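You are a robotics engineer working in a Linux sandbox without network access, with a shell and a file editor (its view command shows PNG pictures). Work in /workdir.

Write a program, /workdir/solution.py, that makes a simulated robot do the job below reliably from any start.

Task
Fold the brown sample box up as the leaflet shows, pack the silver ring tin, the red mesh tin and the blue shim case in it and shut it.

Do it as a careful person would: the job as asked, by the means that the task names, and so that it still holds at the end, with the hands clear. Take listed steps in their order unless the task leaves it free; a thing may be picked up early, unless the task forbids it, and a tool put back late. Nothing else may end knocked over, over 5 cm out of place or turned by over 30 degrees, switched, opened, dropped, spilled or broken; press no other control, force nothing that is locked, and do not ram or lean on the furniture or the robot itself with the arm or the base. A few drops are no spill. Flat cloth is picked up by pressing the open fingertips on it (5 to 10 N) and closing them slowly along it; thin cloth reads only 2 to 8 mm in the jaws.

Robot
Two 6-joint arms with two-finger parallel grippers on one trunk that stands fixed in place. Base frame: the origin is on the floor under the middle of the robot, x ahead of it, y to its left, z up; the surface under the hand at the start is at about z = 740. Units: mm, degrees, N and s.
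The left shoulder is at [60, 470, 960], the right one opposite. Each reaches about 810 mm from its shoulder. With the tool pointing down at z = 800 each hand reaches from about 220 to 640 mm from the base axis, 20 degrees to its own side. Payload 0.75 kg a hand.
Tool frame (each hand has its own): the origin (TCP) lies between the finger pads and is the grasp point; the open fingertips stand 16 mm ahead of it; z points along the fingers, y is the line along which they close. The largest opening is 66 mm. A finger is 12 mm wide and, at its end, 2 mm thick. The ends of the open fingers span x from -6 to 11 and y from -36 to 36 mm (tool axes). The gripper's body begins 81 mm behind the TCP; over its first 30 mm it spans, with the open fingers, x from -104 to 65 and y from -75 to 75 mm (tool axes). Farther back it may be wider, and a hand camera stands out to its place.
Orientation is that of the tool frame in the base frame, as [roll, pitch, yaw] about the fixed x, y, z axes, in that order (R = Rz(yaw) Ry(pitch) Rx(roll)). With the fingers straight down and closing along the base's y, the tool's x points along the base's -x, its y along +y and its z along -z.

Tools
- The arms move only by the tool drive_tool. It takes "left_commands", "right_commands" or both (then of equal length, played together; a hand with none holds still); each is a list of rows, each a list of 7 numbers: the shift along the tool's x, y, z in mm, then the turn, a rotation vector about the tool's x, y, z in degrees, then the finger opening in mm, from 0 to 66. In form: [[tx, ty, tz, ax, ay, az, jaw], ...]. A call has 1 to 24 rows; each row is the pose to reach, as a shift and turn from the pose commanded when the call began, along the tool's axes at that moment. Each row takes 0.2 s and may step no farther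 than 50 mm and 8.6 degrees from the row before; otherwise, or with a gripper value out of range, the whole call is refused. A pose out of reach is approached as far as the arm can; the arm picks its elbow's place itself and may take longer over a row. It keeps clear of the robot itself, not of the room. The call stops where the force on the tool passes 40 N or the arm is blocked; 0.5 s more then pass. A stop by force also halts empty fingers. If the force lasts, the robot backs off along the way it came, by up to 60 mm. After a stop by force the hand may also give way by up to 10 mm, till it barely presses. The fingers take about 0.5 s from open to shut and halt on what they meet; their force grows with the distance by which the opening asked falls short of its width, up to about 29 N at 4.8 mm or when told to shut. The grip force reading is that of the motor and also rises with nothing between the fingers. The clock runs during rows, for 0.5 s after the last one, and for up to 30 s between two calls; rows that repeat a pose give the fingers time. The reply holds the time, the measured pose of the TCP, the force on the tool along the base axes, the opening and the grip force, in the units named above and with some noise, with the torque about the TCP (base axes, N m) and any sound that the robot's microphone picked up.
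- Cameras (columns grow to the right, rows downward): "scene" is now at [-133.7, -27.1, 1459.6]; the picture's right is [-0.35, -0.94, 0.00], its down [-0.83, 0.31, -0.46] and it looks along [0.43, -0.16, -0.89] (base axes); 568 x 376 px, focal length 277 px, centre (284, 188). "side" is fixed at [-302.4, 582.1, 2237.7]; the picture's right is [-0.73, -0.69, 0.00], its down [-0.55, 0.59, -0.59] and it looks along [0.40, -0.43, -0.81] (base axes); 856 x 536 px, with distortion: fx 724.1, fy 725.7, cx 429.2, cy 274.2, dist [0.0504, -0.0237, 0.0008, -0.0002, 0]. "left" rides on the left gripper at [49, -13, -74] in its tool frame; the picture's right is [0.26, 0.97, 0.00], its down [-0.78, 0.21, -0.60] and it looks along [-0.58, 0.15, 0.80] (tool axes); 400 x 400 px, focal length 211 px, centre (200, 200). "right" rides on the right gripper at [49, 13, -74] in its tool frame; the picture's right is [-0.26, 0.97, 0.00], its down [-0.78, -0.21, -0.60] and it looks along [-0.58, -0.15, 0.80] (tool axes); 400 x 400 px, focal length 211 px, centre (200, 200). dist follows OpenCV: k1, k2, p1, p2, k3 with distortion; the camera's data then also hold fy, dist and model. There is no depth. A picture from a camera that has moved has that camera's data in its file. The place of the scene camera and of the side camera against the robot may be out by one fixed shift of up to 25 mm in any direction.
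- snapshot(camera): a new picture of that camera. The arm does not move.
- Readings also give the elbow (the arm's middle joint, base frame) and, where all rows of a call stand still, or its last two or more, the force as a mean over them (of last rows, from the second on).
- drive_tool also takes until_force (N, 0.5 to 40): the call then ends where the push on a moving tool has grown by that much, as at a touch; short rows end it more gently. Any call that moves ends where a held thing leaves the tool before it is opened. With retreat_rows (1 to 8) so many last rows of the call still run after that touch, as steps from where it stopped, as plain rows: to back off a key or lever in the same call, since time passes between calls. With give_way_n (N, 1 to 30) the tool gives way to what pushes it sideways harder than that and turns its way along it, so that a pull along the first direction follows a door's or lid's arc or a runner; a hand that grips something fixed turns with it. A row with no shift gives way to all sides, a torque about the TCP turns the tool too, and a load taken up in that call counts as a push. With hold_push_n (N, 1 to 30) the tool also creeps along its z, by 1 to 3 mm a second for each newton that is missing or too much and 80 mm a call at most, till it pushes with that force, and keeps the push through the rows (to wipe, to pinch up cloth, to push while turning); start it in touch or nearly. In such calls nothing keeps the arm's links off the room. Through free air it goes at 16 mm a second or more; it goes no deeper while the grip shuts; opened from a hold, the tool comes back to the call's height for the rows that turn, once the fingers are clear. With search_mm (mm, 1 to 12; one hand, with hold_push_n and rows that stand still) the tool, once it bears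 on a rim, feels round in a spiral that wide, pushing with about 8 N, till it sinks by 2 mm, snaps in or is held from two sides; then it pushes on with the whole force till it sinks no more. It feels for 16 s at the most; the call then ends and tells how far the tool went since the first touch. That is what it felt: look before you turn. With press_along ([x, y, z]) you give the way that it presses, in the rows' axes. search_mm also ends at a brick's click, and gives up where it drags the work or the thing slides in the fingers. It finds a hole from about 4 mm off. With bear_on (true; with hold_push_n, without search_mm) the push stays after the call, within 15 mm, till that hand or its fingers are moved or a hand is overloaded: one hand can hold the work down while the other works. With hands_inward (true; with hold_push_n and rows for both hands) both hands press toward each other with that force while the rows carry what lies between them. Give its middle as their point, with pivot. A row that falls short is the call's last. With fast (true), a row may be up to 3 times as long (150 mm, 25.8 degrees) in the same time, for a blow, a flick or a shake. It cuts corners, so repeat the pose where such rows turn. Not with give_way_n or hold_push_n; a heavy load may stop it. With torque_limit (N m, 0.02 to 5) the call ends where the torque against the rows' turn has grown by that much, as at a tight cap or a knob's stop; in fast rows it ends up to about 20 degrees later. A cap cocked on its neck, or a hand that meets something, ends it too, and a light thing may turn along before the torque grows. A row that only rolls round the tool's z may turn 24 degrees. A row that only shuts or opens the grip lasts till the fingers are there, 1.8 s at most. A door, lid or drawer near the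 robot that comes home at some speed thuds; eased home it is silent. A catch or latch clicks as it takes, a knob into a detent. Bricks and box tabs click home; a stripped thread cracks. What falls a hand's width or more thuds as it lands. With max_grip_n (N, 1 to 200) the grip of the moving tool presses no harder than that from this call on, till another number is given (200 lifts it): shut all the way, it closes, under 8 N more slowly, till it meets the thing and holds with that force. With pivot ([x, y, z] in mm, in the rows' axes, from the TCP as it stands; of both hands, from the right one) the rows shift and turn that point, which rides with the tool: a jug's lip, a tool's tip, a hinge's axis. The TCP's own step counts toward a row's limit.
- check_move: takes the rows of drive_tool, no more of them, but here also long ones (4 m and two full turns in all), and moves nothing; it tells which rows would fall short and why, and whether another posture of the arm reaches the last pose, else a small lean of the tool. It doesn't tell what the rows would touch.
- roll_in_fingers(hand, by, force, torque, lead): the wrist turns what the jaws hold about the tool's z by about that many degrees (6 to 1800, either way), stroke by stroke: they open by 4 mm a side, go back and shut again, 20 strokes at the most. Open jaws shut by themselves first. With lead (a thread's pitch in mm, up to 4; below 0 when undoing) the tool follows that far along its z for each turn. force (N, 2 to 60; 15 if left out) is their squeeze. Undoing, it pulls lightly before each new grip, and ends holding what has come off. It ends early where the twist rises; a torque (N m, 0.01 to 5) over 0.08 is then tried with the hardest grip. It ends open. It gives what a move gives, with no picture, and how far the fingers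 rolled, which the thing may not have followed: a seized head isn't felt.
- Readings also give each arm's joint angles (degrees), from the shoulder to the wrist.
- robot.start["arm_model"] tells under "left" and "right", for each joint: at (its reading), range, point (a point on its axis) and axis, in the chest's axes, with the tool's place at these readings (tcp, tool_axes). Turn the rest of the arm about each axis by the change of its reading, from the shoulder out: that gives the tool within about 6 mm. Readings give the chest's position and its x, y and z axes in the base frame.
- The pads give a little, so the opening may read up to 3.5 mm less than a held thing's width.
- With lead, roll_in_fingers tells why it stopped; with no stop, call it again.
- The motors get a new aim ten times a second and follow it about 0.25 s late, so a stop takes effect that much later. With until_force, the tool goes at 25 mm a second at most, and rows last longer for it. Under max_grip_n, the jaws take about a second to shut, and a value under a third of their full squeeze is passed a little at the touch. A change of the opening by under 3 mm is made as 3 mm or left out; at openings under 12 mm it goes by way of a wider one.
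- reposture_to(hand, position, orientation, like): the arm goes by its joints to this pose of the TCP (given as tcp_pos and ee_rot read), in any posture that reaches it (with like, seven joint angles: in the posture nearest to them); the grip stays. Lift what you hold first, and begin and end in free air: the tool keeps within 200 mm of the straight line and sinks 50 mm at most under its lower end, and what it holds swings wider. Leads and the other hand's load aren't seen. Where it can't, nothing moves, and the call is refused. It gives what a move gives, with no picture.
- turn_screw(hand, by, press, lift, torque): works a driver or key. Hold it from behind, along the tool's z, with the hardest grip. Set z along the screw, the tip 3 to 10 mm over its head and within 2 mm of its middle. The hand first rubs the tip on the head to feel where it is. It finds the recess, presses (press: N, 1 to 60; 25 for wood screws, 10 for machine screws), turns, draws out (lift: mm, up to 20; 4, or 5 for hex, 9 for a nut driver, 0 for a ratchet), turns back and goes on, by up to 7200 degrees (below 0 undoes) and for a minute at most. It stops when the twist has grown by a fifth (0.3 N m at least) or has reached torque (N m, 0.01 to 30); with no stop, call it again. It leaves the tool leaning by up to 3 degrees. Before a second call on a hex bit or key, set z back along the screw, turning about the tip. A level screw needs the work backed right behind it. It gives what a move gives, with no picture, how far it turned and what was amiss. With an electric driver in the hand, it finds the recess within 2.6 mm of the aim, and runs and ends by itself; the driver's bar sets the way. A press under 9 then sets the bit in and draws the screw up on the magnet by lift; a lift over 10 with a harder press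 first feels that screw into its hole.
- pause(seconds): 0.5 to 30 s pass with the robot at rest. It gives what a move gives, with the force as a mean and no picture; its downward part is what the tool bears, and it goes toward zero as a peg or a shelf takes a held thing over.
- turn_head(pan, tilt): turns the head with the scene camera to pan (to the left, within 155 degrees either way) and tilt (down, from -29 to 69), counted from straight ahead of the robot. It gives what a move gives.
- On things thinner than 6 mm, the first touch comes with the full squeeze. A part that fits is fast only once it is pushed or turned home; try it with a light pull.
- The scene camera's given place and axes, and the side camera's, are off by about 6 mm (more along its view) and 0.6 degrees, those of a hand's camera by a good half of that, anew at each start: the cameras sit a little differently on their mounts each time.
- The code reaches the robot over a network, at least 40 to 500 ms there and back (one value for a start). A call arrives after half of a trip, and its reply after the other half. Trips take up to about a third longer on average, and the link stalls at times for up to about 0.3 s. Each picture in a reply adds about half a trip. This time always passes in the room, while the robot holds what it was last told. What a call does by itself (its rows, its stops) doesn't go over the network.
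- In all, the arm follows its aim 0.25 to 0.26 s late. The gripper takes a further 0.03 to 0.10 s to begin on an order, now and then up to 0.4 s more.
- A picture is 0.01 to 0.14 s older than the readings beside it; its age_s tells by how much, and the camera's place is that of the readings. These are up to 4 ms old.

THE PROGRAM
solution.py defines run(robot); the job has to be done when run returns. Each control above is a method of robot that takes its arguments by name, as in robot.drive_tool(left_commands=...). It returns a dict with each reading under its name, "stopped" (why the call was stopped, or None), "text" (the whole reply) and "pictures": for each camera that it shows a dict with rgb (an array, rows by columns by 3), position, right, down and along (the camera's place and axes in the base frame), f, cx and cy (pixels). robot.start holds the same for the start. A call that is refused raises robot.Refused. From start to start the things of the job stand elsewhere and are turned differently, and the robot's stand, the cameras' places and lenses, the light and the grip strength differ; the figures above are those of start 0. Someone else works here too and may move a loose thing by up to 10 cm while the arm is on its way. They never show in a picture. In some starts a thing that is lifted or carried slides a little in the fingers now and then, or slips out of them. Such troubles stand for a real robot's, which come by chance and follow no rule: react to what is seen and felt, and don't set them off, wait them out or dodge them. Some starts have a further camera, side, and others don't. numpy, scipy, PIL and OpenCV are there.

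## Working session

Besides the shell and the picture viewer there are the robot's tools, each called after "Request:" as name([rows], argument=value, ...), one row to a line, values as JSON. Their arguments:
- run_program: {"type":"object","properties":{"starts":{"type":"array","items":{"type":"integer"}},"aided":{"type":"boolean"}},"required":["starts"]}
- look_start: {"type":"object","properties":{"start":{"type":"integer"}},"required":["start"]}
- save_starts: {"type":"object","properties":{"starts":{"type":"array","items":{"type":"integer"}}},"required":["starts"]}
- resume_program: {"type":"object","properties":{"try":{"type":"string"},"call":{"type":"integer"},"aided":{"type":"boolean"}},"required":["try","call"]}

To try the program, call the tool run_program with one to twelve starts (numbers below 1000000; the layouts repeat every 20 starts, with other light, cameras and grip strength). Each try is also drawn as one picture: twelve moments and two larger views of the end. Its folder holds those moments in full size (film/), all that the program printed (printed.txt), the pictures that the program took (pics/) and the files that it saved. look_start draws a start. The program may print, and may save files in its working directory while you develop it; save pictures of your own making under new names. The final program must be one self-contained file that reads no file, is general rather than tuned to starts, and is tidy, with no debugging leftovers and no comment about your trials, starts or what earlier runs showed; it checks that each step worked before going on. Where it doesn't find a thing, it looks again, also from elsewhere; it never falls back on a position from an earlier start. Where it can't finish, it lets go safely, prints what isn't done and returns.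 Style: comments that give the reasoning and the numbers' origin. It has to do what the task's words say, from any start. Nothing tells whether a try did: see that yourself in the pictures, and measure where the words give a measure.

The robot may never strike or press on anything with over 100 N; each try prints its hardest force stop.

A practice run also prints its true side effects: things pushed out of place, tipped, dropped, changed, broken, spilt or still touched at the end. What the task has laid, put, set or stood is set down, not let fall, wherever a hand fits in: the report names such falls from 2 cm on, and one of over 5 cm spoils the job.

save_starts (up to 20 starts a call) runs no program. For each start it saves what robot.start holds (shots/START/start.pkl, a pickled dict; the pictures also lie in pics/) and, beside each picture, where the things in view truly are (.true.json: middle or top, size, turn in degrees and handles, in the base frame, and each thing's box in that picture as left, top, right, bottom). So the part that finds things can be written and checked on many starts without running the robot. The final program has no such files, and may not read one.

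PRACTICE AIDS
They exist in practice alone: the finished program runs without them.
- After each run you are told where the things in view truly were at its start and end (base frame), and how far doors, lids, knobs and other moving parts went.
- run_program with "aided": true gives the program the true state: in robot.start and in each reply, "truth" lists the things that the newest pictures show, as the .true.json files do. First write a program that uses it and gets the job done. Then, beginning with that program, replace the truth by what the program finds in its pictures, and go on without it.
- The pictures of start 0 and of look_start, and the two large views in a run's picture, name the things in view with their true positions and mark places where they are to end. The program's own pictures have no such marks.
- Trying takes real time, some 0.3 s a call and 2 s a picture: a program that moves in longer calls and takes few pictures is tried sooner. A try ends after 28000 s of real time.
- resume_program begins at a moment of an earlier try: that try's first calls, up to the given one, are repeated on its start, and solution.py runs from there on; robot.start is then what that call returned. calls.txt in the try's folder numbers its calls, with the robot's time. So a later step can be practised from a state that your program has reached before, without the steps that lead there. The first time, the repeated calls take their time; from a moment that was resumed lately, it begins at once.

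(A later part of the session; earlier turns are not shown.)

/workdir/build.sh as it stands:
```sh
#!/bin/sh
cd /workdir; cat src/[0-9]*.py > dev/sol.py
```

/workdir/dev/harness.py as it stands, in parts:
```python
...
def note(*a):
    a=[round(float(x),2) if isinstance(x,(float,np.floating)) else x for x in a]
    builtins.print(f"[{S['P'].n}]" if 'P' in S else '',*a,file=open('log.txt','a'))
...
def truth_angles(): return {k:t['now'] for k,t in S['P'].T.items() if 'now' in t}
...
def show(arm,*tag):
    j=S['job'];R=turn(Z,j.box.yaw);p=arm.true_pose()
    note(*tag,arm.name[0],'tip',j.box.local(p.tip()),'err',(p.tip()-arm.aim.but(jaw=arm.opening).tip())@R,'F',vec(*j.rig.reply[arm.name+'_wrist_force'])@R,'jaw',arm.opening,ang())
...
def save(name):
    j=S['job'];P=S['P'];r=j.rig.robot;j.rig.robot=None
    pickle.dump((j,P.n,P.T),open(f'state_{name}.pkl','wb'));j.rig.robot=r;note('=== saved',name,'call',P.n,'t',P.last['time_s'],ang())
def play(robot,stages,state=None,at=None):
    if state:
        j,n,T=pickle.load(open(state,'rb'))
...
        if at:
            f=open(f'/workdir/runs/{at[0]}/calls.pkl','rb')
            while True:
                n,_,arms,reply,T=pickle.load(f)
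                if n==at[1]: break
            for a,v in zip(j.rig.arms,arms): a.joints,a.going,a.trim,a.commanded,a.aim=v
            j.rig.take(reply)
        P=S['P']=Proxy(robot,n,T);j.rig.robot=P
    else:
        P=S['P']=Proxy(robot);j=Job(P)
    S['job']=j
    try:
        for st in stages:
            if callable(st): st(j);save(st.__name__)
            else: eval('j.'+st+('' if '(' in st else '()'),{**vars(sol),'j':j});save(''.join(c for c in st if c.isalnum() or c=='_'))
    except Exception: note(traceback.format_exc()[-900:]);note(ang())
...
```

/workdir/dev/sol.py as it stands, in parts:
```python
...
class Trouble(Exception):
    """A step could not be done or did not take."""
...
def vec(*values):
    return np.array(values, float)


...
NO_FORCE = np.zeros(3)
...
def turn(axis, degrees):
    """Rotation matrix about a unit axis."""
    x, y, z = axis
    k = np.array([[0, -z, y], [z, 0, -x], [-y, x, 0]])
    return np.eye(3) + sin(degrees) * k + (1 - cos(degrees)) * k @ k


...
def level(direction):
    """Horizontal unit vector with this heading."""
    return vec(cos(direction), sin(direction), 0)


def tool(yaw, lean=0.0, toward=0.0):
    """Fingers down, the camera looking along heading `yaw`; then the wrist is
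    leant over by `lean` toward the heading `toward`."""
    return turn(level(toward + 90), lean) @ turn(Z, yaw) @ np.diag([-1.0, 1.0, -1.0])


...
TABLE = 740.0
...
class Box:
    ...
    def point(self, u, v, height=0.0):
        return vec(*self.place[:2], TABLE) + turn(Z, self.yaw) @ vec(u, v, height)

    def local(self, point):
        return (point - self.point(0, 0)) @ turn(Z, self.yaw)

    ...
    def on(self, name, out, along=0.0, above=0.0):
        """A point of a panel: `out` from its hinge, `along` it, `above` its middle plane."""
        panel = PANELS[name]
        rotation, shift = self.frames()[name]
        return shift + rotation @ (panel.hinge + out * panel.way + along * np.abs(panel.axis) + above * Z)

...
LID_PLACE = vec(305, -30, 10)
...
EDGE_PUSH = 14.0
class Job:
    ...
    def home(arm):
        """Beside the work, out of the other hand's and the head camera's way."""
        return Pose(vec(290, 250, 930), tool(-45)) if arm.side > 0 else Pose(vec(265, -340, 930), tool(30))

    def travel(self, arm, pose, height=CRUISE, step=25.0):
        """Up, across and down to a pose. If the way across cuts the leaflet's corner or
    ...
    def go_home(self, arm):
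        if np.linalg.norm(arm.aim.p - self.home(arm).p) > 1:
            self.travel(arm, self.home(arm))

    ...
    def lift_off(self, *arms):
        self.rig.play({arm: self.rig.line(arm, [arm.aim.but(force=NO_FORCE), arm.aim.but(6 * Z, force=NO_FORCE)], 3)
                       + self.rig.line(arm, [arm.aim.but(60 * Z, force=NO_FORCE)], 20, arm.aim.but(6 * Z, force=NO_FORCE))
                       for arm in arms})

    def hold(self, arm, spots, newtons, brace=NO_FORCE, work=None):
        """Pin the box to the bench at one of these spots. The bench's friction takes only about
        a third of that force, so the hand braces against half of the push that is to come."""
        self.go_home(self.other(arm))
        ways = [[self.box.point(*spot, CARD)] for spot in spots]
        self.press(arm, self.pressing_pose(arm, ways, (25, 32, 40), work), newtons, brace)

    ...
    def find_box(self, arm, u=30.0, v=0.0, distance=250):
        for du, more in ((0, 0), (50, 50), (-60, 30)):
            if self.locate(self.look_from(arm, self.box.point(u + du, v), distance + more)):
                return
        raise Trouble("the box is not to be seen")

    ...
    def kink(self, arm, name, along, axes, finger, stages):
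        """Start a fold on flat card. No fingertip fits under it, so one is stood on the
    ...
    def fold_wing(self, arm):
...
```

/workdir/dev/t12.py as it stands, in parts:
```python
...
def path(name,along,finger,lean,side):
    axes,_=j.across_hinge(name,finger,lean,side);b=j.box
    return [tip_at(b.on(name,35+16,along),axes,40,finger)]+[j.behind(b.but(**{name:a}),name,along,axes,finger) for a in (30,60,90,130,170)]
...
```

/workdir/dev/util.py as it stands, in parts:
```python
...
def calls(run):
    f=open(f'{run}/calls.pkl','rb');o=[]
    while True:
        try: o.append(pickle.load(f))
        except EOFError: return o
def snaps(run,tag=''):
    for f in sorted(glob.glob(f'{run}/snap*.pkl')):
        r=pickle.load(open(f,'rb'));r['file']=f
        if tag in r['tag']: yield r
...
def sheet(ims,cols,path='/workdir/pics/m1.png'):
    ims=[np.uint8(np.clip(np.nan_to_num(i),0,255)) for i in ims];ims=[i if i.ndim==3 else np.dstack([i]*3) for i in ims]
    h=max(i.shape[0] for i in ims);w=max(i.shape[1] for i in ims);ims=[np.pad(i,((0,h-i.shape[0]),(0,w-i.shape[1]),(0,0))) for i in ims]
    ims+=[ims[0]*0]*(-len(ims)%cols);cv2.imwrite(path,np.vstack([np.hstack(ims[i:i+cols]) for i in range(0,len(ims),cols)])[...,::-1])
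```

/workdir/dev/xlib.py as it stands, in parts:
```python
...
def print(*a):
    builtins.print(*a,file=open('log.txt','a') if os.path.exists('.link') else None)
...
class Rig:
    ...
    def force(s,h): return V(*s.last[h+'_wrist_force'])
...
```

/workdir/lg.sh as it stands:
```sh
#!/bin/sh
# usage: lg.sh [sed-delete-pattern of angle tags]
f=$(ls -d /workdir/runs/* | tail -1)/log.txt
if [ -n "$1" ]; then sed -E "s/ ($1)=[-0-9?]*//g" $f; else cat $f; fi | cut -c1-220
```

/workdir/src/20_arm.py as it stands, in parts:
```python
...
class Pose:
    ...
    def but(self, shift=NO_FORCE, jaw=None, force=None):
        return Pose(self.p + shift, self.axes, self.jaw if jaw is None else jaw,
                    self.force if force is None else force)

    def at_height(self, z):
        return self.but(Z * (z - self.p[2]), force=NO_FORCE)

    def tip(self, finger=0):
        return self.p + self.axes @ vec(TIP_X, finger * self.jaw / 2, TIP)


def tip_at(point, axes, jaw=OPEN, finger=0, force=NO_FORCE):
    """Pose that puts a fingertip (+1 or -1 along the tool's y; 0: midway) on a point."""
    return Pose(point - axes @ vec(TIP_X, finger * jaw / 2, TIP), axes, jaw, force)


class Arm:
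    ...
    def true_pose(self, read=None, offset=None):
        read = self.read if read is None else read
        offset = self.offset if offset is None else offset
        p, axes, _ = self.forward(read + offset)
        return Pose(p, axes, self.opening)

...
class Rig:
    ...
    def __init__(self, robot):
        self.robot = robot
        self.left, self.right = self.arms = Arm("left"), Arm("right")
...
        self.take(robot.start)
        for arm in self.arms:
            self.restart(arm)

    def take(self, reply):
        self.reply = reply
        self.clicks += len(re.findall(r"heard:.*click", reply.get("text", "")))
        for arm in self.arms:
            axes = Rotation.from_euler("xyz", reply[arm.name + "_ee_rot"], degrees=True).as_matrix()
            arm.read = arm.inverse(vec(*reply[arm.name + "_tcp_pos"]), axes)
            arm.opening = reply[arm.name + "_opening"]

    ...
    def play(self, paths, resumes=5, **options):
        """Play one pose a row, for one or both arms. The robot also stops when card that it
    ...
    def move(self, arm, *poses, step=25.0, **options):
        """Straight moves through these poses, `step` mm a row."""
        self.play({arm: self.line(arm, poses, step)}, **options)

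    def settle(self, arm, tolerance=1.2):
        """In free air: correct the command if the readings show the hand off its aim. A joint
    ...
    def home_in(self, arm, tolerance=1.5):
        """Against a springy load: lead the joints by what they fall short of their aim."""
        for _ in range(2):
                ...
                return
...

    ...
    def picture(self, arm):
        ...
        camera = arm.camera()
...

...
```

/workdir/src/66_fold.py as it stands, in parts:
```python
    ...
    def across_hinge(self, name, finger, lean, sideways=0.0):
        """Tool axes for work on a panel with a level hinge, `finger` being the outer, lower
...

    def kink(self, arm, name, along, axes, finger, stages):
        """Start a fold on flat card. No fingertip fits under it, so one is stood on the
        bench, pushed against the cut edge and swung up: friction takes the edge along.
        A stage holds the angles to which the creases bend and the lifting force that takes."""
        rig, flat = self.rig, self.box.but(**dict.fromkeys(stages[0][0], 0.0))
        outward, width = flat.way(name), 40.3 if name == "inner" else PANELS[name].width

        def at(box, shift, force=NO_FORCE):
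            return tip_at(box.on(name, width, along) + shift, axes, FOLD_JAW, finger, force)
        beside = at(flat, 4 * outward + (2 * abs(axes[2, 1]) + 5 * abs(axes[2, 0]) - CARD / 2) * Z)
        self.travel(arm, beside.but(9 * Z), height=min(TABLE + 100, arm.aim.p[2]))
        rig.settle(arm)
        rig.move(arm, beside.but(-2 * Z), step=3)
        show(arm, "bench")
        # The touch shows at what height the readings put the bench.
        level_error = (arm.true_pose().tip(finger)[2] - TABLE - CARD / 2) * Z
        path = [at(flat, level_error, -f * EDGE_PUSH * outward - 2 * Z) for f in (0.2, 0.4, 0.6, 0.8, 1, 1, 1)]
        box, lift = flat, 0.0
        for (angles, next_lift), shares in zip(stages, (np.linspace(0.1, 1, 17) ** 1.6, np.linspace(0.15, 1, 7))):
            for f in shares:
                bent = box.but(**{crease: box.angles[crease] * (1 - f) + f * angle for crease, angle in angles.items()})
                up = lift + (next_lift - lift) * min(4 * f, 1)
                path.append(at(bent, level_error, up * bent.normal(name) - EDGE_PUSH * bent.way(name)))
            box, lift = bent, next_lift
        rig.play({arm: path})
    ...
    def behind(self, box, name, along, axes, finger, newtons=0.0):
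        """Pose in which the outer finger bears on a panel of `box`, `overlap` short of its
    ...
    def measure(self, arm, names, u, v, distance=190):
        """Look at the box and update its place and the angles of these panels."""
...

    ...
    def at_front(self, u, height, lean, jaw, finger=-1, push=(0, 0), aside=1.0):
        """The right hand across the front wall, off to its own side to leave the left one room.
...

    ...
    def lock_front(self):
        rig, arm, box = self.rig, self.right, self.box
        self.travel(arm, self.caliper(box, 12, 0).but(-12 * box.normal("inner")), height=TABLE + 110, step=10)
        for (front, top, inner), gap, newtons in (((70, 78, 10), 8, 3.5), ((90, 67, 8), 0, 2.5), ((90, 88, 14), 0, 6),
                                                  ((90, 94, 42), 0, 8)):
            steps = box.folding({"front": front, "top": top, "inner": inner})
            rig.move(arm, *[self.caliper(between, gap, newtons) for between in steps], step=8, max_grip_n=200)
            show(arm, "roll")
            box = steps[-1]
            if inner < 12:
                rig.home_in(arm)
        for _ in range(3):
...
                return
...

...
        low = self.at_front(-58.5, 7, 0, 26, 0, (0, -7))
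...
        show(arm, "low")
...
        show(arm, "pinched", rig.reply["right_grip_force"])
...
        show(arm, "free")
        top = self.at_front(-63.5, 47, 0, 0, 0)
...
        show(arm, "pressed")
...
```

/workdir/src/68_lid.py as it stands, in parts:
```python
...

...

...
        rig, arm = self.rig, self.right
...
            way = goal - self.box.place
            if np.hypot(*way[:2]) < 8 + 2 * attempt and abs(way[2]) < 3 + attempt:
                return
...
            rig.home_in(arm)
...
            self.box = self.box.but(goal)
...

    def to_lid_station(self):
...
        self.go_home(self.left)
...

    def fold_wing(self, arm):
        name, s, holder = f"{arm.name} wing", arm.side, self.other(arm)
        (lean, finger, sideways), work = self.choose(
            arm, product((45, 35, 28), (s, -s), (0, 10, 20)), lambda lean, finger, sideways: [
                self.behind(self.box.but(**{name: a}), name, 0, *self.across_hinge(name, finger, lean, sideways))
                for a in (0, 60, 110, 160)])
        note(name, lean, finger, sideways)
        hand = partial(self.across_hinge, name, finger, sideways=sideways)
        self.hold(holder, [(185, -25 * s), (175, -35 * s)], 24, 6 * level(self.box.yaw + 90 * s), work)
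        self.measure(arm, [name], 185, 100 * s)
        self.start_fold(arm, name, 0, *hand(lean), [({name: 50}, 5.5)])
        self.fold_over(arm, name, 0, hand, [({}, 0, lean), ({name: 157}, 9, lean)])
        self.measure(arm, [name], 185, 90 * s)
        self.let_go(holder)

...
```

```bash
cd /workdir && python3 - <<'E'
import sys;sys.path.insert(0,'dev')
from util import *
for c in calls('runs/041_start0'):
    if c[0]==308: print({k:v for k,v in c[3].items()})
E
python3 - <<'E'
s=open('/workdir/src/66_fold.py').read()
i=s.index("        low = self.at_front(-58.5")
s=s[:i]+'''        for _ in range(3):
            if self.click_home():
                return
        raise Trouble("the tabs did not click home")

    def click_home(self):
        """The tabs scrape over the base, which takes a pinch at the very foot of the wall. Pushed
        down while the pinch eases, they catch in their slots; a press on the top drives them home."""
        rig, arm, heard = self.rig, self.right, self.rig.clicks
        low = self.at_front(-58.5, 7, 0, 26, 0, (0, -7))
        rig.move(arm, low.at_height(arm.aim.p[2]).but(force=arm.aim.force), low, low, low, step=4)
        show(arm, "low")
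        pinch = self.at_front(-65.5, 7, 0, 0, 0, (0, -5))
        rig.move(arm, *[pinch] * 6, *[pinch.but(force=-28 * Z)] * 2, step=2, max_grip_n=200)
        show(arm, "pinched", rig.reply["right_grip_force"])
        rig.move(arm, *[pinch.but(force=-14 * Z)] * 5, max_grip_n=12)
        show(arm, "eased", rig.reply["right_grip_force"])
        free = pinch.but(jaw=24)
        rig.move(arm, *[free] * 3, free.but(52 * Z, force=NO_FORCE), step=10)
        show(arm, "free")
        top = self.at_front(-63.5, 47, 0, 0, 0)
        rig.move(arm, *[top.but(10 * Z)] * 3, top, *[top.but(force=-30 * Z)] * 3, top, top.but(12 * Z), step=4)
        show(arm, "pressed")
        return rig.clicks > heard
'''
open('/workdir/src/66_fold.py','w').write(s)
s=open('/workdir/src/20_arm.py').read()
s=s.replace("        self.take(robot.start)\n","        self.clicks = 0\n        self.take(robot.start)\n")
s=s.replace("        self.reply = reply\n","        self.reply = reply\n        self.clicks += len(re.findall(r\"heard:.*click\", reply.get(\"text\", \"\")))\n")
open('/workdir/src/20_arm.py','w').write(s)
s=open('/workdir/dev/harness.py').read()
s=s.replace("        if at:\n","        j.rig.__dict__.setdefault('clicks',0)\n        if at:\n")
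open('/workdir/dev/harness.py','w').write(s)
s=open('/workdir/src/68_lid.py').read()
a=s.index("    def to_lid_station");b=s.index("    def fold_wing")
s=s[:a]+'''    def on_front(self, box, height, jaw):
        """The right hand upright astride the locked front wall."""
        return tip_at(box.point(-65.7, -15, height), tool(box.yaw + 90), jaw)

    def drag(self, goal):
        """Take the tray by its front wall and slide it to a place."""
        rig, arm = self.rig, self.right
        for attempt in range(4):
            self.find_box(arm)
            way = goal - self.box.place
            if np.hypot(*way[:2]) < 8 + 2 * attempt and abs(way[2]) < 3 + attempt:
                return
            self.travel(arm, self.on_front(self.box, 28, 40), step=12)
            rig.move(arm, *[arm.aim.but(jaw=0)] * 2, max_grip_n=15)
            rig.move(arm, *[self.on_front(self.box.but(place), 28, 0) for place in np.linspace(self.box.place, goal, 12)])
            rig.home_in(arm)
            show(arm, "dragged")
            self.box = self.box.but(goal)
            rig.move(arm, *[arm.aim.but(jaw=40)] * 3, arm.aim.but(40 * Z, jaw=40), step=12)
        raise Trouble("the tray could not be slid into reach")

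    def to_lid_station(self):
        self.box = self.box.but(front=90, top=90, inner=90, **{"left side": 89, "right side": 89,
                                                                 "left front ear": 90, "right front ear": 90})
        self.lift_off(self.left)
        self.go_home(self.left)
        self.drag(LID_PLACE)

'''+s[b:]
open('/workdir/src/68_lid.py','w').write(s)
E
./build.sh; cat > solution.py <<'E'
import sys; sys.path.insert(0,'/workdir/dev')
from harness import *
def held(j):
    arm=j.right;name='right wing';s=-1
    work=[j.behind(j.box.but(**{name: a}), name, 0, *j.across_hinge(name, -1, 35)) for a in (0,60,110,160)]
    j.hold(j.left, [(185, -25 * s), (175, -35 * s)], 24, 6 * level(j.box.yaw + 90 * s), work)
    j.measure(arm, [name], 185, 100 * s)
def exp(j):
    rig,arm=j.rig,j.right;name='right wing'
    axes,finger=j.across_hinge(name,-1,35);flat=j.box;outward=flat.way(name)
    at=lambda shift,force=NO_FORCE: tip_at(flat.on(name,34.7,0)+shift,axes,40,finger,force)
    beside=at(5*outward+(2*abs(axes[2,1])-1.5)*Z)
    j.travel(arm,beside.but(9*Z),height=TABLE+100);rig.settle(arm)
    for dz in (6,3,0,-2,-4,-6,-2):
        rig.move(arm,beside.but(dz*Z),step=3);show(arm,dz,j.box.local(arm.true_pose().tip(finger)))
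    rig.picture(arm)
    le=(arm.true_pose().tip(finger)[2]-TABLE-1.5)*Z
    for f in (1,2,3,5,8,11,14):
        rig.move(arm,at(le,-f*outward-2*Z));show(arm,f,j.box.local(arm.true_pose().tip(finger)))
        if f==3: rig.picture(arm)
def run(robot): play(robot,['lock_front','to_lid_station',held,exp],'/workdir/runs/034_start0/state_raise_front.pkl')
E
```

```text
{'stopped': None, 'time_s': 918.4, 'left_tcp_pos': [448.7, 6.5, 754.4], 'left_ee_rot': [170.7, -21.4, -79.5], 'left_wrist_force': [1.6, 4.8, 27.4], 'left_mean force': [0.93, 4.5, 26.75], 'left_ft_torque': [-0.1, 0.04, 0.0], 'left_opening': 0.0, 'left_grip_force': 20.5, 'left_joint angles': [43.5, 59.3, 0.0, 55.1, 24.4, 55.9, 130.1], 'left_elbow': [269.1, 271.2, 1061.9], 'right_tcp_pos': [398.1, -108.6, 802.0], 'right_ee_rot': [-177.0, -11.6, 103.5], 'right_wrist_force': [2.4, 2.9, 26.7], 'right_mean force': [2.82, 2.93, 25.66], 'right_ft_torque': [0.03, -0.02, 0.1], 'right_opening': 0.0, 'right_grip_force': 20.9, 'right_joint angles': [42.2, 37.9, 0.0, 85.1, 14.3, 54.9, 110.4], 'right_elbow': [231.0, -314.9, 1160.2], "right joints allow a turn about the tool's z of": [60.0, -280.0], 'chest position': [-0.5, 0.2, 960.0], 'chest axes': [[1.0, 0.0, 0.0005], [0.0, 1.0, -0.0003], [-0.0005, 0.0003, 1.0]], 'head pan, tilt': [-7.9, 55.9], 'heard': 'click, click'}
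```

Request:
resume_program(try="runs/034_start0", call=291, aided=true)

```text
start 0: the program ran to its end; ended at 1008 s after 59 calls; force stops 0; side effects: sample box lid is still touched; sample box right dust is still touched; picture: runs/042_start0/film.png
truly, at the start (base frame, mm): brown sample box middle [336.0, -141.0, 741.0], turned -76.0 degrees; silver ring tin middle [269.0, 116.0, 749.0], turned -93.0 degrees; brown sample box inside top [338.0, -141.0, 743.0], turned -76.0 degrees; red mesh tin middle [301.0, -361.0, 749.0], turned -104.0 degrees; blue shim case middle [430.0, 79.0, 749.0], turned -66.0 degrees; brown sample box left back ear middle [398.0, -10.0, 741.0], turned to 0.0 degrees (shut 90.0, open 0.0); brown sample box left side middle [310.0, -31.0, 741.0], turned to 0.0 degrees (shut 90.0, open 0.0); brown sample box left lid wing middle [486.0, 1.0, 741.0], turned to 0.0 degrees (shut 90.0, open 0.0); brown sample box left front ear middle [220.0, -53.0, 741.0], turned to -0.0 degrees (shut 90.0, open 0.0); brown sample box back wall middle [425.0, -120.0, 741.0], turned to -0.0 degrees (shut 90.0, open 0.0); brown sample box right side middle [363.0, -251.0, 741.0], turned to 0.0 degrees (shut 90.0, open 0.0); brown sample box right back ear middle [450.0, -230.0, 741.0], turned to 0.0 degrees (shut 90.0, open 0.0); brown sample box lid middle [508.0, -100.0, 741.0], turned to -0.0 degrees (shut 90.0, open 0.0); brown sample box right front ear middle [272.0, -273.0, 741.0], turned to -0.0 degrees (shut 90.0, open 0.0); brown sample box front wall middle [248.0, -162.0, 741.0], turned to -0.0 degrees (shut 90.0, open 0.0); brown sample box wall top middle [224.0, -168.0, 741.0], turned to -0.0 degrees (shut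 90.0, open 0.0)
truly, at the end (base frame, mm): brown sample box middle [299.0, -31.0, 742.0], turned -81.0 degrees; silver ring tin middle [255.0, 152.0, 749.0], turned -48.0 degrees; brown sample box inside top [301.0, -31.0, 743.0], turned -81.0 degrees; red mesh tin middle [301.0, -361.0, 749.0], turned -104.0 degrees; blue shim case middle [345.0, 144.0, 749.0], turned -91.0 degrees; brown sample box right lid wing middle [493.0, -104.0, 742.0], turned to 0.1 degrees (shut 90.0, open 0.0); brown sample box lid middle [473.0, -3.0, 741.0], turned to 0.0 degrees (shut 90.0, open 0.0); brown sample box left lid wing middle [459.0, 100.0, 742.0], turned to 0.1 degrees (shut 90.0, open 0.0); brown sample box lid flap middle [553.0, 11.0, 741.0], turned to 0.0 degrees (shut 90.0, open 0.0); brown sample box back wall middle [389.0, -16.0, 742.0], turned to -0.0 degrees (shut 90.0, open 0.0); brown sample box left back ear middle [356.0, 47.0, 763.0], turned to 84.1 degrees (shut 90.0, open 0.0); brown sample box right back ear middle [378.0, -87.0, 763.0], turned to 84.0 degrees (shut 90.0, open 0.0); brown sample box right side middle [314.0, -122.0, 763.0], turned to 89.1 degrees (shut 90.0, open 0.0); brown sample box left side middle [284.0, 59.0, 763.0], turned to 89.1 degrees (shut 90.0, open 0.0); brown sample box inner wall middle [238.0, -41.0, 763.0], turned to 89.5 degrees (shut 90.0, open 0.0); brown sample box left front ear middle [224.0, 22.0, 763.0], turned to 89.5 degrees (shut 90.0, open 0.0)
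truly, parts that move: brown sample box left back ear turns from 90 (shut) to 0 (open) degrees: 0 at the start, 0 to 84.2 on the way, 84.1 at the end; brown sample box left side turns from 90 (shut) to 0 (open) degrees: 0 at the start, 0 to 91 on the way, 89.1 at the end; brown sample box left lid wing turns from 90 (shut) to 0 (open) degrees: 0 at the start, 0 to 0.1 on the way, 0.1 at the end; brown sample box left front ear turns from 90 (shut) to 0 (open) degrees: -0 at the start, -0 to 97.4 on the way, 89.5 at the end; brown sample box back wall turns from 90 (shut) to 0 (open) degrees: -0 at the start, -0.2 to -0 on the way, -0 at the end; brown sample box right side turns from 90 (shut) to 0 (open) degrees: 0 at the start, 0 to 90.9 on the way, 89.1 at the end; brown sample box right back ear turns from 90 (shut) to 0 (open) degrees: 0 at the start, 0 to 84.1 on the way, 84 at the end; brown sample box lid turns from 90 (shut) to 0 (open) degrees: -0 at the start, -0 to 0.2 on the way, 0 at the end
```

```bash
cd /workdir && ./lg.sh 'lbe|rbe|lfe|rfe|ls|rs' | tail -60
```

```text
[294] roll r tip [-70.3 -41.6  48.7] err [-0.  -1.6  0.5] F [-6.3 -3.6  5. ] jaw 48.2 T[443, -41, 741] 16 t0 front=71 inner=7 top=81
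[297] roll r tip [-52.9 -39.2  48.4] err [-1.4  0.9  1.1] F [-10.7  -4.7   5.8] jaw 41.4 T[443, -41, 741] 16 t0 front=91 inner=7 top=68
[300] roll r tip [-54.7 -42.   34.5] err [-4.1 -0.7 -1.4] F [-7.2 -2.7  6.2] jaw 39.9 T[443, -41, 741] 16 t0 front=87 inner=12 top=96
[301]   !! drive_tool ['stopped in row 5 (right hand): the held thing left the tool; the commanded pose is now the measured one']
[303] roll r tip [-56.  -42.4  22.5] err [-1.2 -0.1 -0.9] F [-8.3 -4.3  5.4] jaw 32.1 T[443, -41, 741] 16 t0 front=91 inner=40 top=97
[304]   !! drive_tool ['stopped in row 2 (right hand): the held thing left the tool; the commanded pose is now the measured one']
[306] low r tip [-56.7 -44.4   6.2] err [ 1.8 -2.4 -0.8] F [-0.1 -1.7  8.4] jaw 27.2 T[445, -41, 741] 17 t0 front=90 inner=57 top=98
[307] pinched 28.9 r tip [-65.3 -44.3   5.3] err [ 0.2 -2.3 -1.7] F [ 9.4  3.8 16.3] jaw 8.3 T[445, -41, 741] 17 t0 front=90 inner=109 top=71
[308] eased 12.7 r tip [-66.  -44.3   4.5] err [-0.5 -2.3 -2.5] F [ 1.8 -0.1  4.7] jaw 8.8 T[445, -41, 741] 16 t0 front=90 inner=102 top=78
[309] free r tip [-66.4 -42.4  56.2] err [-0.9 -0.4 -2.8] F [ 4.   0.6 -3.2] jaw 23.8 T[445, -42, 741] 16 t0 front=89 inner=100 top=79
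[310]   !! drive_tool ['heard: click, click']
[311] pressed r tip [-65.  -42.6  55.3] err [-1.5 -0.6 -3.7] F [-0.6 -0.9 -4.8] jaw 0.0 T[444, -42, 741] 16 t0 front=89 inner=89 top=90
[311] === saved lock_front call 311 t 927.8 T[444, -42, 741] 16 t0 front=89 inner=89 top=90
[317] locate [ 3.1 -3.3  0.3] [451.6 -43.1  16.7] 1.0 173 T[448, -44, 741] 16 t0 front=89 inner=89 top=90
[322] dragged r tip [-206.1   47.    26.6] err [-2.4 -0.4 -1.4] F [ 4.5  4.3 -5.3] jaw 9.0 T[299, -31, 743] 9 t0 front=89 inner=90 top=90
[325] locate [-1.6 -0.8 -0.1] [303.4 -30.8   9.9] 0.99 167 T[299, -31, 742] 9 t0 front=89 inner=90 top=90
[325] === saved to_lid_station call 325 t 965.6 T[299, -31, 742] 9 t0 front=89 inner=90 top=90
[331] locate [-0.3 -0.3 -0.2] [303.1 -31.1   9.7] 0.99 95 T[299, -31, 742] 9 t0 front=89? inner=90 top=90?
[331] === saved held call 331 t 984.0 T[299, -31, 742] 9 t0 front=89? inner=90 top=90?
[335] 6 [ 187.  -128.     6.2] r tip [ 186.9 -111.2   18. ] err [ 1.9 -0.9 -0.6] F [-9.6 -2.1  3.1] jaw 41.0 T[299, -31, 742] 9 t0 front=89? inner=90 top=90?
[336] 3 [ 188.6 -127.8    6.2] r tip [ 188.5 -111.    18. ] err [ 3.5 -0.7  2.4] F [-1.8 -0.7  2.5] jaw 41.0 T[299, -31, 742] 9 t0 front=89? inner=90 top=90?
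[337] 0 [ 187.1 -127.9    1.8] r tip [ 187.2 -111.1   13.6] err [ 2.2 -0.8  1. ] F [-7.2 -2.   2.9] jaw 41.0 T[299, -31, 742] 9 t0 front=89? inner=90 top=90?
[338] -2 [ 187.1 -127.8    0.2] r tip [ 187.1 -111.    12. ] err [ 2.1 -0.7  1.4] F [-10.3  -3.9   5.1] jaw 41.0 T[299, -31, 742] 9 t0 front=89? inner=90 top=90?
[339] -4 [ 187.3 -127.6    0.3] r tip [ 187.3 -110.8   12.1] err [ 2.3 -0.5  3.5] F [-5.9 -2.3  5.4] jaw 40.9 T[299, -31, 742] 9 t0 front=89? inner=90 top=90?
[340] -6 [ 187.5 -127.5    0.2] r tip [ 187.5 -110.9   12. ] err [ 2.5 -0.5  5.4] F [-10.2  -3.    7.9] jaw 40.7 T[299, -31, 742] 9 t0 front=89? inner=90 top=90?
[341] -2 [ 187.1 -128.2    0.1] r tip [ 187.1 -111.4   11.9] err [ 2.1 -1.1  1.3] F [ 4.3  1.1 -2.6] jaw 41.0 T[299, -31, 742] 9 t0 front=89? inner=90 top=90?
[343] 1 [ 187.7 -128.7    0.3] r tip [ 187.9 -111.9   12. ] err [ 2.9 -6.5  0.4] F [-3.5 -4.7  3.7] jaw 41.0 T[299, -31, 742] 9 t0 front=89? inner=90 top=90?
[344] 2 [ 184.5 -121.9    1.3] r tip [ 184.4 -104.9   13.1] err [-0.6  0.4  1.5] F [-10.9  -5.    2. ] jaw 41.3 T[299, -31, 742] 9 t0 front=89? inner=90 top=90?
[345] 3 [ 185.2 -121.8    1.2] r tip [ 185.1 -104.8   12.9] err [0.1 0.5 1.3] F [-5.8 -4.8  1.6] jaw 41.3 T[299, -31, 742] 9 t0 front=89? inner=90 top=90?
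[347] 5 [ 185.5 -121.8    1.1] r tip [ 185.4 -104.7   12.9] err [0.4 0.6 1.3] F [-0.1 -4.2  1.5] jaw 41.6 T[299, -31, 742] 9 t0 front=89? inner=90 top=90?
[348] 8 [ 184.6 -121.6    1.3] r tip [ 184.5 -105.2   12.7] err [-0.5  0.2  1.1] F [-2.7 -8.8  1.9] jaw 40.0 T[299, -31, 742] 9 t0 front=89? inner=90 top=90?
[349] 11 [ 184.2 -121.7    1.5] r tip [ 184.  -105.2   12.9] err [-1.   0.1  1.3] F [ -5.9 -14.2   2. ] jaw 40.2 T[299, -31, 742] 9 t0 front=89? inner=90 top=90?
[350] 14 [ 184.  -121.8    1.2] r tip [ 183.9 -105.1   12.8] err [-1.1  0.2  1.2] F [ -5.1 -16.    1.8] jaw 40.7 T[299, -31, 742] 9 t0 front=89? inner=90 top=90?
[350] === saved exp call 350 t 1007.7 T[299, -31, 742] 9 t0 front=89? inner=90 top=90?
```

```bash
cd /workdir && python3 - <<'E'
s=open('/workdir/src/66_fold.py').read()
s=s.replace("-f * EDGE_PUSH * outward - 2 * Z) for f in (0.2, 0.4, 0.6, 0.8, 1, 1, 1)]","-f * EDGE_PUSH * outward - down * Z) for f, down in\n                zip((0.1, 0.2, 0.3, 0.4, 0.5, 0.6, 0.7, 0.85, 1, 1, 1, 1), (4, 5, 5, 5, 5, 5, 5, 5, 5, 5, 3, 1))]")
s=s.replace("beside = at(flat, 4 * outward","beside = at(flat, 5 * outward")
open('/workdir/src/66_fold.py','w').write(s)
s=open('/workdir/src/20_arm.py').read()
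s=s.replace("""len(re.findall(r"heard:.*click", reply.get("text", "")))""","""(reply.get("heard") or "").count("click")""")
open('/workdir/src/20_arm.py','w').write(s)
E
./build.sh; cat > solution.py <<'E'
import sys; sys.path.insert(0,'/workdir/dev')
from harness import *
def run(robot): play(robot,['fold_wing(j.right)','fold_wing(j.left)'],'/workdir/runs/042_start0/state_to_lid_station.pkl')
E
```

```text
(no output)
```

Request:
resume_program(try="runs/042_start0", call=325, aided=true)

```text
start 0: the program ran to its end; ended at 1082 s after 46 calls; force stops 0; side effects: sample box lid is still touched; picture: runs/043_start0/film.png
truly, at the start (base frame, mm): brown sample box middle [336.0, -141.0, 741.0], turned -76.0 degrees; silver ring tin middle [269.0, 116.0, 749.0], turned -93.0 degrees; brown sample box inside top [338.0, -141.0, 743.0], turned -76.0 degrees; red mesh tin middle [301.0, -361.0, 749.0], turned -104.0 degrees; blue shim case middle [430.0, 79.0, 749.0], turned -66.0 degrees; brown sample box left back ear middle [398.0, -10.0, 741.0], turned to 0.0 degrees (shut 90.0, open 0.0); brown sample box left side middle [310.0, -31.0, 741.0], turned to 0.0 degrees (shut 90.0, open 0.0); brown sample box left lid wing middle [486.0, 1.0, 741.0], turned to 0.0 degrees (shut 90.0, open 0.0); brown sample box left front ear middle [220.0, -53.0, 741.0], turned to -0.0 degrees (shut 90.0, open 0.0); brown sample box back wall middle [425.0, -120.0, 741.0], turned to -0.0 degrees (shut 90.0, open 0.0); brown sample box right side middle [363.0, -251.0, 741.0], turned to 0.0 degrees (shut 90.0, open 0.0); brown sample box right back ear middle [450.0, -230.0, 741.0], turned to 0.0 degrees (shut 90.0, open 0.0); brown sample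 box lid middle [508.0, -100.0, 741.0], turned to -0.0 degrees (shut 90.0, open 0.0); brown sample box right front ear middle [272.0, -273.0, 741.0], turned to -0.0 degrees (shut 90.0, open 0.0); brown sample box front wall middle [248.0, -162.0, 741.0], turned to -0.0 degrees (shut 90.0, open 0.0); brown sample box wall top middle [224.0, -168.0, 741.0], turned to -0.0 degrees (shut 90.0, open 0.0)
truly, at the end (base frame, mm): brown sample box middle [300.0, -31.0, 742.0], turned -81.0 degrees; silver ring tin middle [255.0, 152.0, 749.0], turned -48.0 degrees; brown sample box inside top [302.0, -31.0, 743.0], turned -81.0 degrees; red mesh tin middle [301.0, -361.0, 749.0], turned -104.0 degrees; blue shim case middle [345.0, 144.0, 749.0], turned -91.0 degrees; brown sample box lid middle [474.0, -3.0, 741.0], turned to 0.0 degrees (shut 90.0, open 0.0); brown sample box right lid wing middle [493.0, -105.0, 741.0], turned to 0.0 degrees (shut 90.0, open 0.0); brown sample box left lid wing middle [460.0, 99.0, 742.0], turned to 0.1 degrees (shut 90.0, open 0.0); brown sample box lid flap middle [554.0, 10.0, 741.0], turned to 0.1 degrees (shut 90.0, open 0.0); brown sample box back wall middle [390.0, -17.0, 741.0], turned to -0.0 degrees (shut 90.0, open 0.0); brown sample box left back ear middle [357.0, 46.0, 763.0], turned to 84.1 degrees (shut 90.0, open 0.0); brown sample box right back ear middle [378.0, -87.0, 763.0], turned to 84.0 degrees (shut 90.0, open 0.0); brown sample box left side middle [286.0, 59.0, 763.0], turned to 89.1 degrees (shut 90.0, open 0.0); brown sample box right side middle [315.0, -122.0, 763.0], turned to 89.1 degrees (shut 90.0, open 0.0); brown sample box inner wall middle [239.0, -41.0, 763.0], turned to 89.5 degrees (shut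 90.0, open 0.0); brown sample box left front ear middle [225.0, 22.0, 763.0], turned to 89.5 degrees (shut 90.0, open 0.0)
truly, parts that move: brown sample box left back ear turns from 90 (shut) to 0 (open) degrees: 0 at the start, 0 to 84.2 on the way, 84.1 at the end; brown sample box left side turns from 90 (shut) to 0 (open) degrees: 0 at the start, 0 to 91 on the way, 89.1 at the end; brown sample box left lid wing turns from 90 (shut) to 0 (open) degrees: 0 at the start, 0 to 0.1 on the way, 0.1 at the end; brown sample box left front ear turns from 90 (shut) to 0 (open) degrees: -0 at the start, -0 to 97.4 on the way, 89.5 at the end; brown sample box back wall turns from 90 (shut) to 0 (open) degrees: -0 at the start, -0.2 to -0 on the way, -0 at the end; brown sample box right side turns from 90 (shut) to 0 (open) degrees: 0 at the start, 0 to 90.9 on the way, 89.1 at the end; brown sample box right back ear turns from 90 (shut) to 0 (open) degrees: 0 at the start, 0 to 84.1 on the way, 84 at the end; brown sample box lid turns from 90 (shut) to 0 (open) degrees: -0 at the start, -0 to 0.2 on the way, 0 at the end
```

```bash
cd /workdir && ./lg.sh 'lbe|rbe|lfe|rfe|ls|rs|front|top|inner' | tail -60
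```

```text
[325] right wing 35 -1 0
[331] locate [ 0.6 -1.3 -0.2] [304.  -32.    9.6] 0.99 95 T[300, -32, 742] 9 t0
[335] bench r tip [ 185.5 -110.6   12. ] err [ 0.5 -0.2  1.4] F [-12.2  -3.2   5.6] jaw 40.9 T[300, -32, 742] 9 t0
[337] kinked r tip [150.4 -47.3  29.5] err [-34.6  45.6  -8.9] F [-1.7 -0.2 -4.3] jaw 38.8 T[300, -31, 742] 9 t0
[339] let go r tip [ 183.7 -121.6   33.5] err [-1.3 -1.3 -4.9] F [11.6  3.5 -4.9] jaw 38.8 T[300, -31, 742] 9 t0
[342] bench r tip [ 184.  -110.6   11.3] err [-1.  -0.2  0.7] F [-10.2  -3.7   4.7] jaw 38.8 T[300, -31, 742] 9 t0
[344] kinked r tip [151.6 -48.2  30.9] err [-33.4  44.7  -7.4] F [-2.2 -0.4 -3.3] jaw 38.8 T[300, -31, 742] 9 t0
[346] let go r tip [ 182.2 -120.6   33.6] err [-2.8 -0.3 -4.7] F [12.4  3.9 -4.8] jaw 38.8 T[300, -31, 742] 9 t0
[351] bench r tip [ 185.  -111.4   11.6] err [-0.  -1.1  1. ] F [-11.6  -2.4   4.8] jaw 38.8 T[300, -31, 742] 9 t0
[353] kinked r tip [150.9 -48.3  28.9] err [-34.1  44.6  -9.7] F [ 0.4  0.4 -4.5] jaw 38.8 T[300, -31, 742] 9 t0
[355] let go r tip [ 183.  -121.7   33.5] err [-2.  -1.4 -5.1] F [11.4  3.3 -5.1] jaw 38.8 T[300, -31, 742] 9 t0
[359] bench r tip [ 185.3 -110.5   11.3] err [ 0.3 -0.1  0.6] F [-11.8  -4.3   5.1] jaw 38.8 T[300, -31, 742] 9 t0
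[361] kinked r tip [153.  -49.8  30.5] err [-32.   43.1  -7.7] F [-3.2 -1.1 -2.6] jaw 38.8 T[300, -31, 742] 9 t0
[363] let go r tip [ 183.1 -120.7   33.3] err [-1.9 -0.4 -5. ] F [11.4  3.5 -4.9] jaw 38.8 T[300, -31, 742] 9 t0
[366] bench r tip [ 184.  -110.3   11.3] err [-1.   0.   0.7] F [-9.4 -3.4  4.1] jaw 38.8 T[300, -31, 742] 9 t0
[368] kinked r tip [151.1 -48.6  28.1] err [-33.9  44.3 -10.2] F [ 0.4 -0.1 -4. ] jaw 38.8 T[300, -31, 742] 9 t0
[370] let go r tip [ 183.9 -122.5   33.5] err [-1.1 -2.2 -4.9] F [11.6  4.1 -4.8] jaw 38.8 T[300, -31, 742] 9 t0
[371] Traceback (most recent call last):
  File "/workdir/dev/harness.py", line 64, in play
    else: eval('j.'+st+('' if '(' in st else '()'),{**vars(sol),'j':j});save(''.join(c for c in st if c.isalnum() or c=='_'))
          ~~~~^^^^^^^^^^^^^^^^^^^^^^^^^^^^^^^^^^^^^^^^^^^^^^^^^^^^^^^^^
  File "<string>", line 1, in <module>
  File "/workdir/dev/sol.py", line 1555, in fold_wing
    self.start_fold(arm, name, 0, *hand(lean), [({name: 50}, 5.5)])
    ~~~~~~~~~~~~~~~^^^^^^^^^^^^^^^^^^^^^^^^^^^^^^^^^^^^^^^^^^^^^^^^
  File "/workdir/dev/sol.py", line 1287, in start_fold
    raise Trouble(f"the {name} did not come up")
sol.Trouble: the right wing did not come up

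[371] T[300, -31, 742] 9 t0
```

```bash
cd /workdir && cat > solution.py <<'E'
import sys; sys.path.insert(0,'/workdir/dev')
from harness import *
def exp(j):
    rig,arm=j.rig,j.right;name='right wing'
    axes,finger=j.across_hinge(name,-1,35);flat=j.box;outward=flat.way(name)
    p0=arm.aim.but(force=NO_FORCE)
    for up,dz in ((0,0),(0,.3),(0,.6),(0,1),(0,1.5),(1,2),(2,2.5),(3,3),(4,3.5),(5,4),(6,5),(6,7)):
        rig.move(arm,p0.but(dz*Z,force=-14*outward+up*Z));show(arm,up,dz,truth_angles()['right wing'],j.box.local(arm.true_pose().tip(finger)))
def run(robot): play(robot,[exp],'/workdir/runs/042_start0/state_exp.pkl')
E
```

```text
(no output)
```

Request:
resume_program(try="runs/042_start0", call=350, aided=true)

```text
start 0: the program ran to its end; ended at 1020 s after 12 calls; force stops 0; side effects: sample box lid is still touched; sample box right dust is still touched; picture: runs/044_start0/film.png
truly, at the start (base frame, mm): brown sample box middle [336.0, -141.0, 741.0], turned -76.0 degrees; silver ring tin middle [269.0, 116.0, 749.0], turned -93.0 degrees; brown sample box inside top [338.0, -141.0, 743.0], turned -76.0 degrees; red mesh tin middle [301.0, -361.0, 749.0], turned -104.0 degrees; blue shim case middle [430.0, 79.0, 749.0], turned -66.0 degrees; brown sample box left back ear middle [398.0, -10.0, 741.0], turned to 0.0 degrees (shut 90.0, open 0.0); brown sample box left side middle [310.0, -31.0, 741.0], turned to 0.0 degrees (shut 90.0, open 0.0); brown sample box left lid wing middle [486.0, 1.0, 741.0], turned to 0.0 degrees (shut 90.0, open 0.0); brown sample box left front ear middle [220.0, -53.0, 741.0], turned to -0.0 degrees (shut 90.0, open 0.0); brown sample box back wall middle [425.0, -120.0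, 741.0], turned to -0.0 degrees (shut 90.0, open 0.0); brown sample box right side middle [363.0, -251.0, 741.0], turned to 0.0 degrees (shut 90.0, open 0.0); brown sample box right back ear middle [450.0, -230.0, 741.0], turned to 0.0 degrees (shut 90.0, open 0.0); brown sample box lid middle [508.0, -100.0, 741.0], turned to -0.0 degrees (shut 90.0, open 0.0); brown sample box right front ear middle [272.0, -273.0, 741.0], turned to -0.0 degrees (shut 90.0, open 0.0); brown sample box front wall middle [248.0, -162.0, 741.0], turned to -0.0 degrees (shut 90.0, open 0.0); brown sample box wall top middle [224.0, -168.0, 741.0], turned to -0.0 degrees (shut 90.0, open 0.0)
truly, at the end (base frame, mm): brown sample box middle [299.0, -31.0, 742.0], turned -81.0 degrees; silver ring tin middle [255.0, 152.0, 749.0], turned -48.0 degrees; brown sample box inside top [301.0, -30.0, 743.0], turned -81.0 degrees; red mesh tin middle [301.0, -361.0, 749.0], turned -104.0 degrees; blue shim case middle [345.0, 144.0, 749.0], turned -91.0 degrees; brown sample box right lid wing middle [493.0, -103.0, 744.0], turned to 10.0 degrees (shut 90.0, open 0.0); brown sample box lid middle [473.0, -2.0, 741.0], turned to 0.0 degrees (shut 90.0, open 0.0); brown sample box left lid wing middle [459.0, 100.0, 742.0], turned to 0.1 degrees (shut 90.0, open 0.0); brown sample box lid flap middle [553.0, 11.0, 741.0], turned to 0.1 degrees (shut 90.0, open 0.0); brown sample box back wall middle [389.0, -16.0, 741.0], turned to -0.0 degrees (shut 90.0, open 0.0); brown sample box left back ear middle [356.0, 47.0, 763.0], turned to 84.1 degrees (shut 90.0, open 0.0); brown sample box right back ear middle [378.0, -86.0, 763.0], turned to 84.0 degrees (shut 90.0, open 0.0); brown sample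 box right side middle [314.0, -121.0, 763.0], turned to 89.1 degrees (shut 90.0, open 0.0); brown sample box left side middle [284.0, 60.0, 763.0], turned to 89.1 degrees (shut 90.0, open 0.0); brown sample box wall top middle [234.0, -42.0, 785.0], turned to 89.6 degrees (shut 90.0, open 0.0); brown sample box front wall middle [231.0, -42.0, 763.0], turned to 89.3 degrees (shut 90.0, open 0.0)
truly, parts that move: brown sample box left back ear turns from 90 (shut) to 0 (open) degrees: 0 at the start, 0 to 84.1 on the way, 84.1 at the end; brown sample box left side turns from 90 (shut) to 0 (open) degrees: 0 at the start, 0 to 89.1 on the way, 89.1 at the end; brown sample box left lid wing turns from 90 (shut) to 0 (open) degrees: 0 at the start, 0 to 0.1 on the way, 0.1 at the end; brown sample box left front ear turns from 90 (shut) to 0 (open) degrees: -0 at the start, -0 to -0 on the way, -0 at the end; brown sample box back wall turns from 90 (shut) to 0 (open) degrees: -0 at the start, -0.1 to -0 on the way, -0 at the end; brown sample box right side turns from 90 (shut) to 0 (open) degrees: 0 at the start, 0 to 89.1 on the way, 89.1 at the end; brown sample box right back ear turns from 90 (shut) to 0 (open) degrees: 0 at the start, 0 to 84 on the way, 84 at the end; brown sample box lid turns from 90 (shut) to 0 (open) degrees: -0 at the start, -0 to 0.1 on the way, 0 at the end
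```

```bash
cd /workdir && ./lg.sh 'lbe|rbe|lfe|rfe|ls|rs|front|top|inner' | tail -60; python3 - <<'E'
import sys;sys.path.insert(0,'dev')
from util import *
ims=[cv2.resize(r['shot']['rgb'],None,fx=1.5,fy=1.5,interpolation=cv2.INTER_CUBIC) for r in snaps('runs/042_start0')][-2:]
sheet(ims,2)
E
```

```text
[351] 0 0 0.1 [ 183.8 -121.7    1.5] r tip [ 183.7 -104.9   13.1] err [-1.3  0.4  1.5] F [-10.7 -17.6   3.2] jaw 40.7 T[299, -31, 742] 9 t0
[352] 0 0.3 0.1 [ 183.7 -121.7    1.6] r tip [ 183.6 -104.8   13.2] err [-1.4  0.5  1.3] F [ -8.9 -18.3   2. ] jaw 41.0 T[299, -31, 742] 9 t0
[353] 0 0.6 0.2 [ 183.3 -121.5    1.6] r tip [ 183.2 -104.7   13.3] err [-1.8  0.7  1.1] F [ -6.9 -16.8   0.4] jaw 41.0 T[299, -31, 742] 9 t0
[354] 0 1 0.3 [ 183.2 -121.5    1.8] r tip [ 183.  -104.6   13.4] err [-2.   0.7  0.8] F [ -3.8 -16.5  -0.7] jaw 40.9 T[299, -31, 742] 9 t0
[355] 0 1.5 0.3 [ 182.8 -121.4    2. ] r tip [ 182.7 -104.7   13.6] err [-2.3  0.6  0.5] F [ -6.  -16.9  -1.9] jaw 40.7 T[299, -31, 742] 9 t0
[356] 1 2 0.4 [ 184.7 -121.5    2. ] r tip [ 184.5 -104.8   13.5] err [-0.5  0.6 -0.1] F [  7.3 -12.6  -3.9] jaw 40.7 T[299, -31, 742] 9 t0
[357] 2 2.5 0.3 [ 184.6 -121.3    2.3] r tip [ 184.5 -104.4   13.9] err [-0.5  0.9 -0.2] F [  1.  -13.8  -4.5] jaw 40.9 T[299, -31, 742] 9 t0
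[358] 3 3 1.0 [ 184.8 -121.2    2.8] r tip [ 184.6 -104.4   14.4] err [-0.4  1.  -0.2] F [  2.2 -14.2  -5.3] jaw 40.9 T[299, -31, 742] 9 t0
[359] 4 3.5 2.1 [ 184.6 -121.1    3.4] r tip [ 184.5 -104.3   15. ] err [-0.5  1.  -0.1] F [ -0.2 -14.6  -4.3] jaw 40.9 T[299, -31, 742] 9 t0 rw=2
[360] 5 4 3.6 [ 184.5 -121.1    4.2] r tip [ 184.4 -104.2   15.9] err [-0.6  1.1  0.3] F [  8.1 -12.7  -5. ] jaw 41.0 T[299, -31, 742] 9 t0 rw=4
[361] 6 5 7.6 [ 184.8 -120.6    6.9] r tip [ 184.6 -103.8   18.6] err [-0.4  1.5  2. ] F [  9.  -12.4  -6. ] jaw 41.0 T[299, -31, 742] 9 t0 rw=8
[362] 6 7 10.0 [ 184.7 -120.3    8.1] r tip [ 184.5 -103.5   19.8] err [-0.5  1.8  1.2] F [  8.2 -12.7  -5.7] jaw 40.9 T[299, -31, 742] 9 t0 rw=10
[362] === saved exp call 362 t 1019.6 T[299, -31, 742] 9 t0 rw=10
```

View /workdir/pics/m1.png

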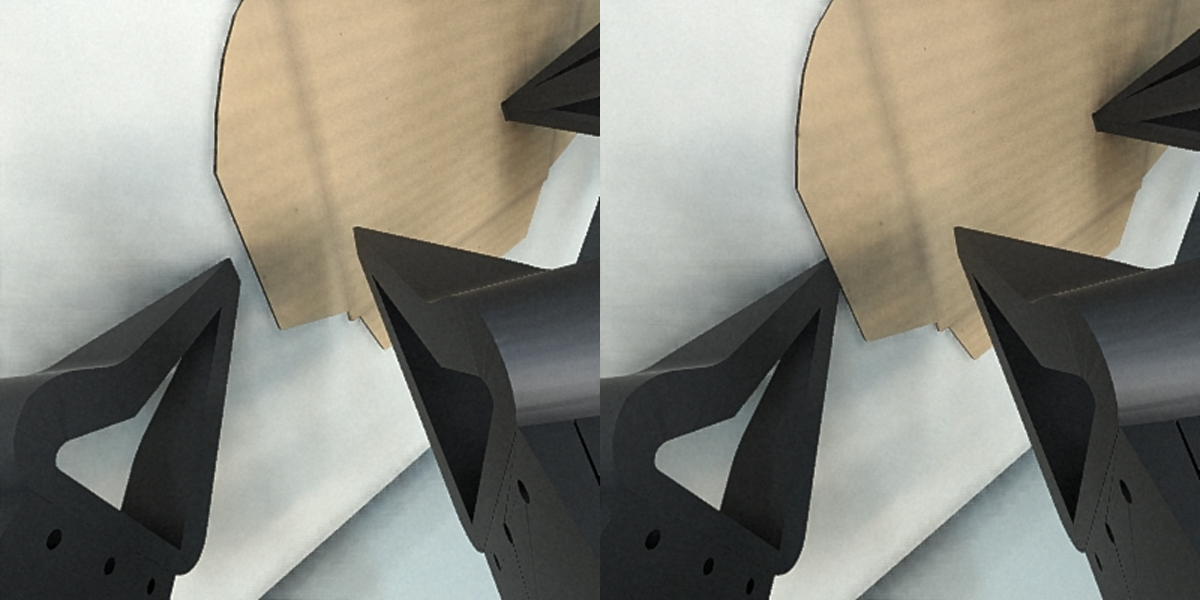

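```bash
cd /workdir && cat >> dev/harness.py <<'E'
def chunked(j,n=2,names=(),finger=0,minlen=12):
    """play long single-arm paths n rows at a time, logging"""
    rig=j.rig;old=type(rig).play
    def play(paths,**o):
        L=max(map(len,paths.values()))
        if L<minlen or sys._getframe(1).f_code.co_name=='travel': return old(rig,paths,**o)
        for k in range(0,L,n):
            old(rig,{a:p[k:k+n] or p[-1:] for a,p in paths.items()},**o)
            t=truth_angles()
            for a in paths: note(k,a.name[0],[t.get(m) for m in names],j.box.local(a.true_pose().tip(finger)),'aim',j.box.local(a.aim.tip(finger)),a.aim.force@turn(Z,j.box.yaw),'F',vec(*rig.reply[a.name+'_wrist_force'])@turn(Z,j.box.yaw),a.opening)
    rig.play=play
def unchunk(j): j.rig.__dict__.pop('play',None)
E
sed -i "s/    j=S\['job'\];P=S\['P'\];r=j.rig.robot;j.rig.robot=None/    j=S['job'];P=S['P'];r=j.rig.robot;j.rig.robot=None;unchunk(j)/" dev/harness.py
cat > solution.py <<'E'
import sys; sys.path.insert(0,'/workdir/dev')
from harness import *
def exp(j):
    chunked(j,2,['right wing'],-1)
    j.kink(j.right,'right wing',0,*j.across_hinge('right wing',-1,35),[({'right wing':50},5.5)])
def run(robot): play(robot,[exp],'/workdir/runs/042_start0/state_held.pkl')
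E
```

```text
(no output)
```

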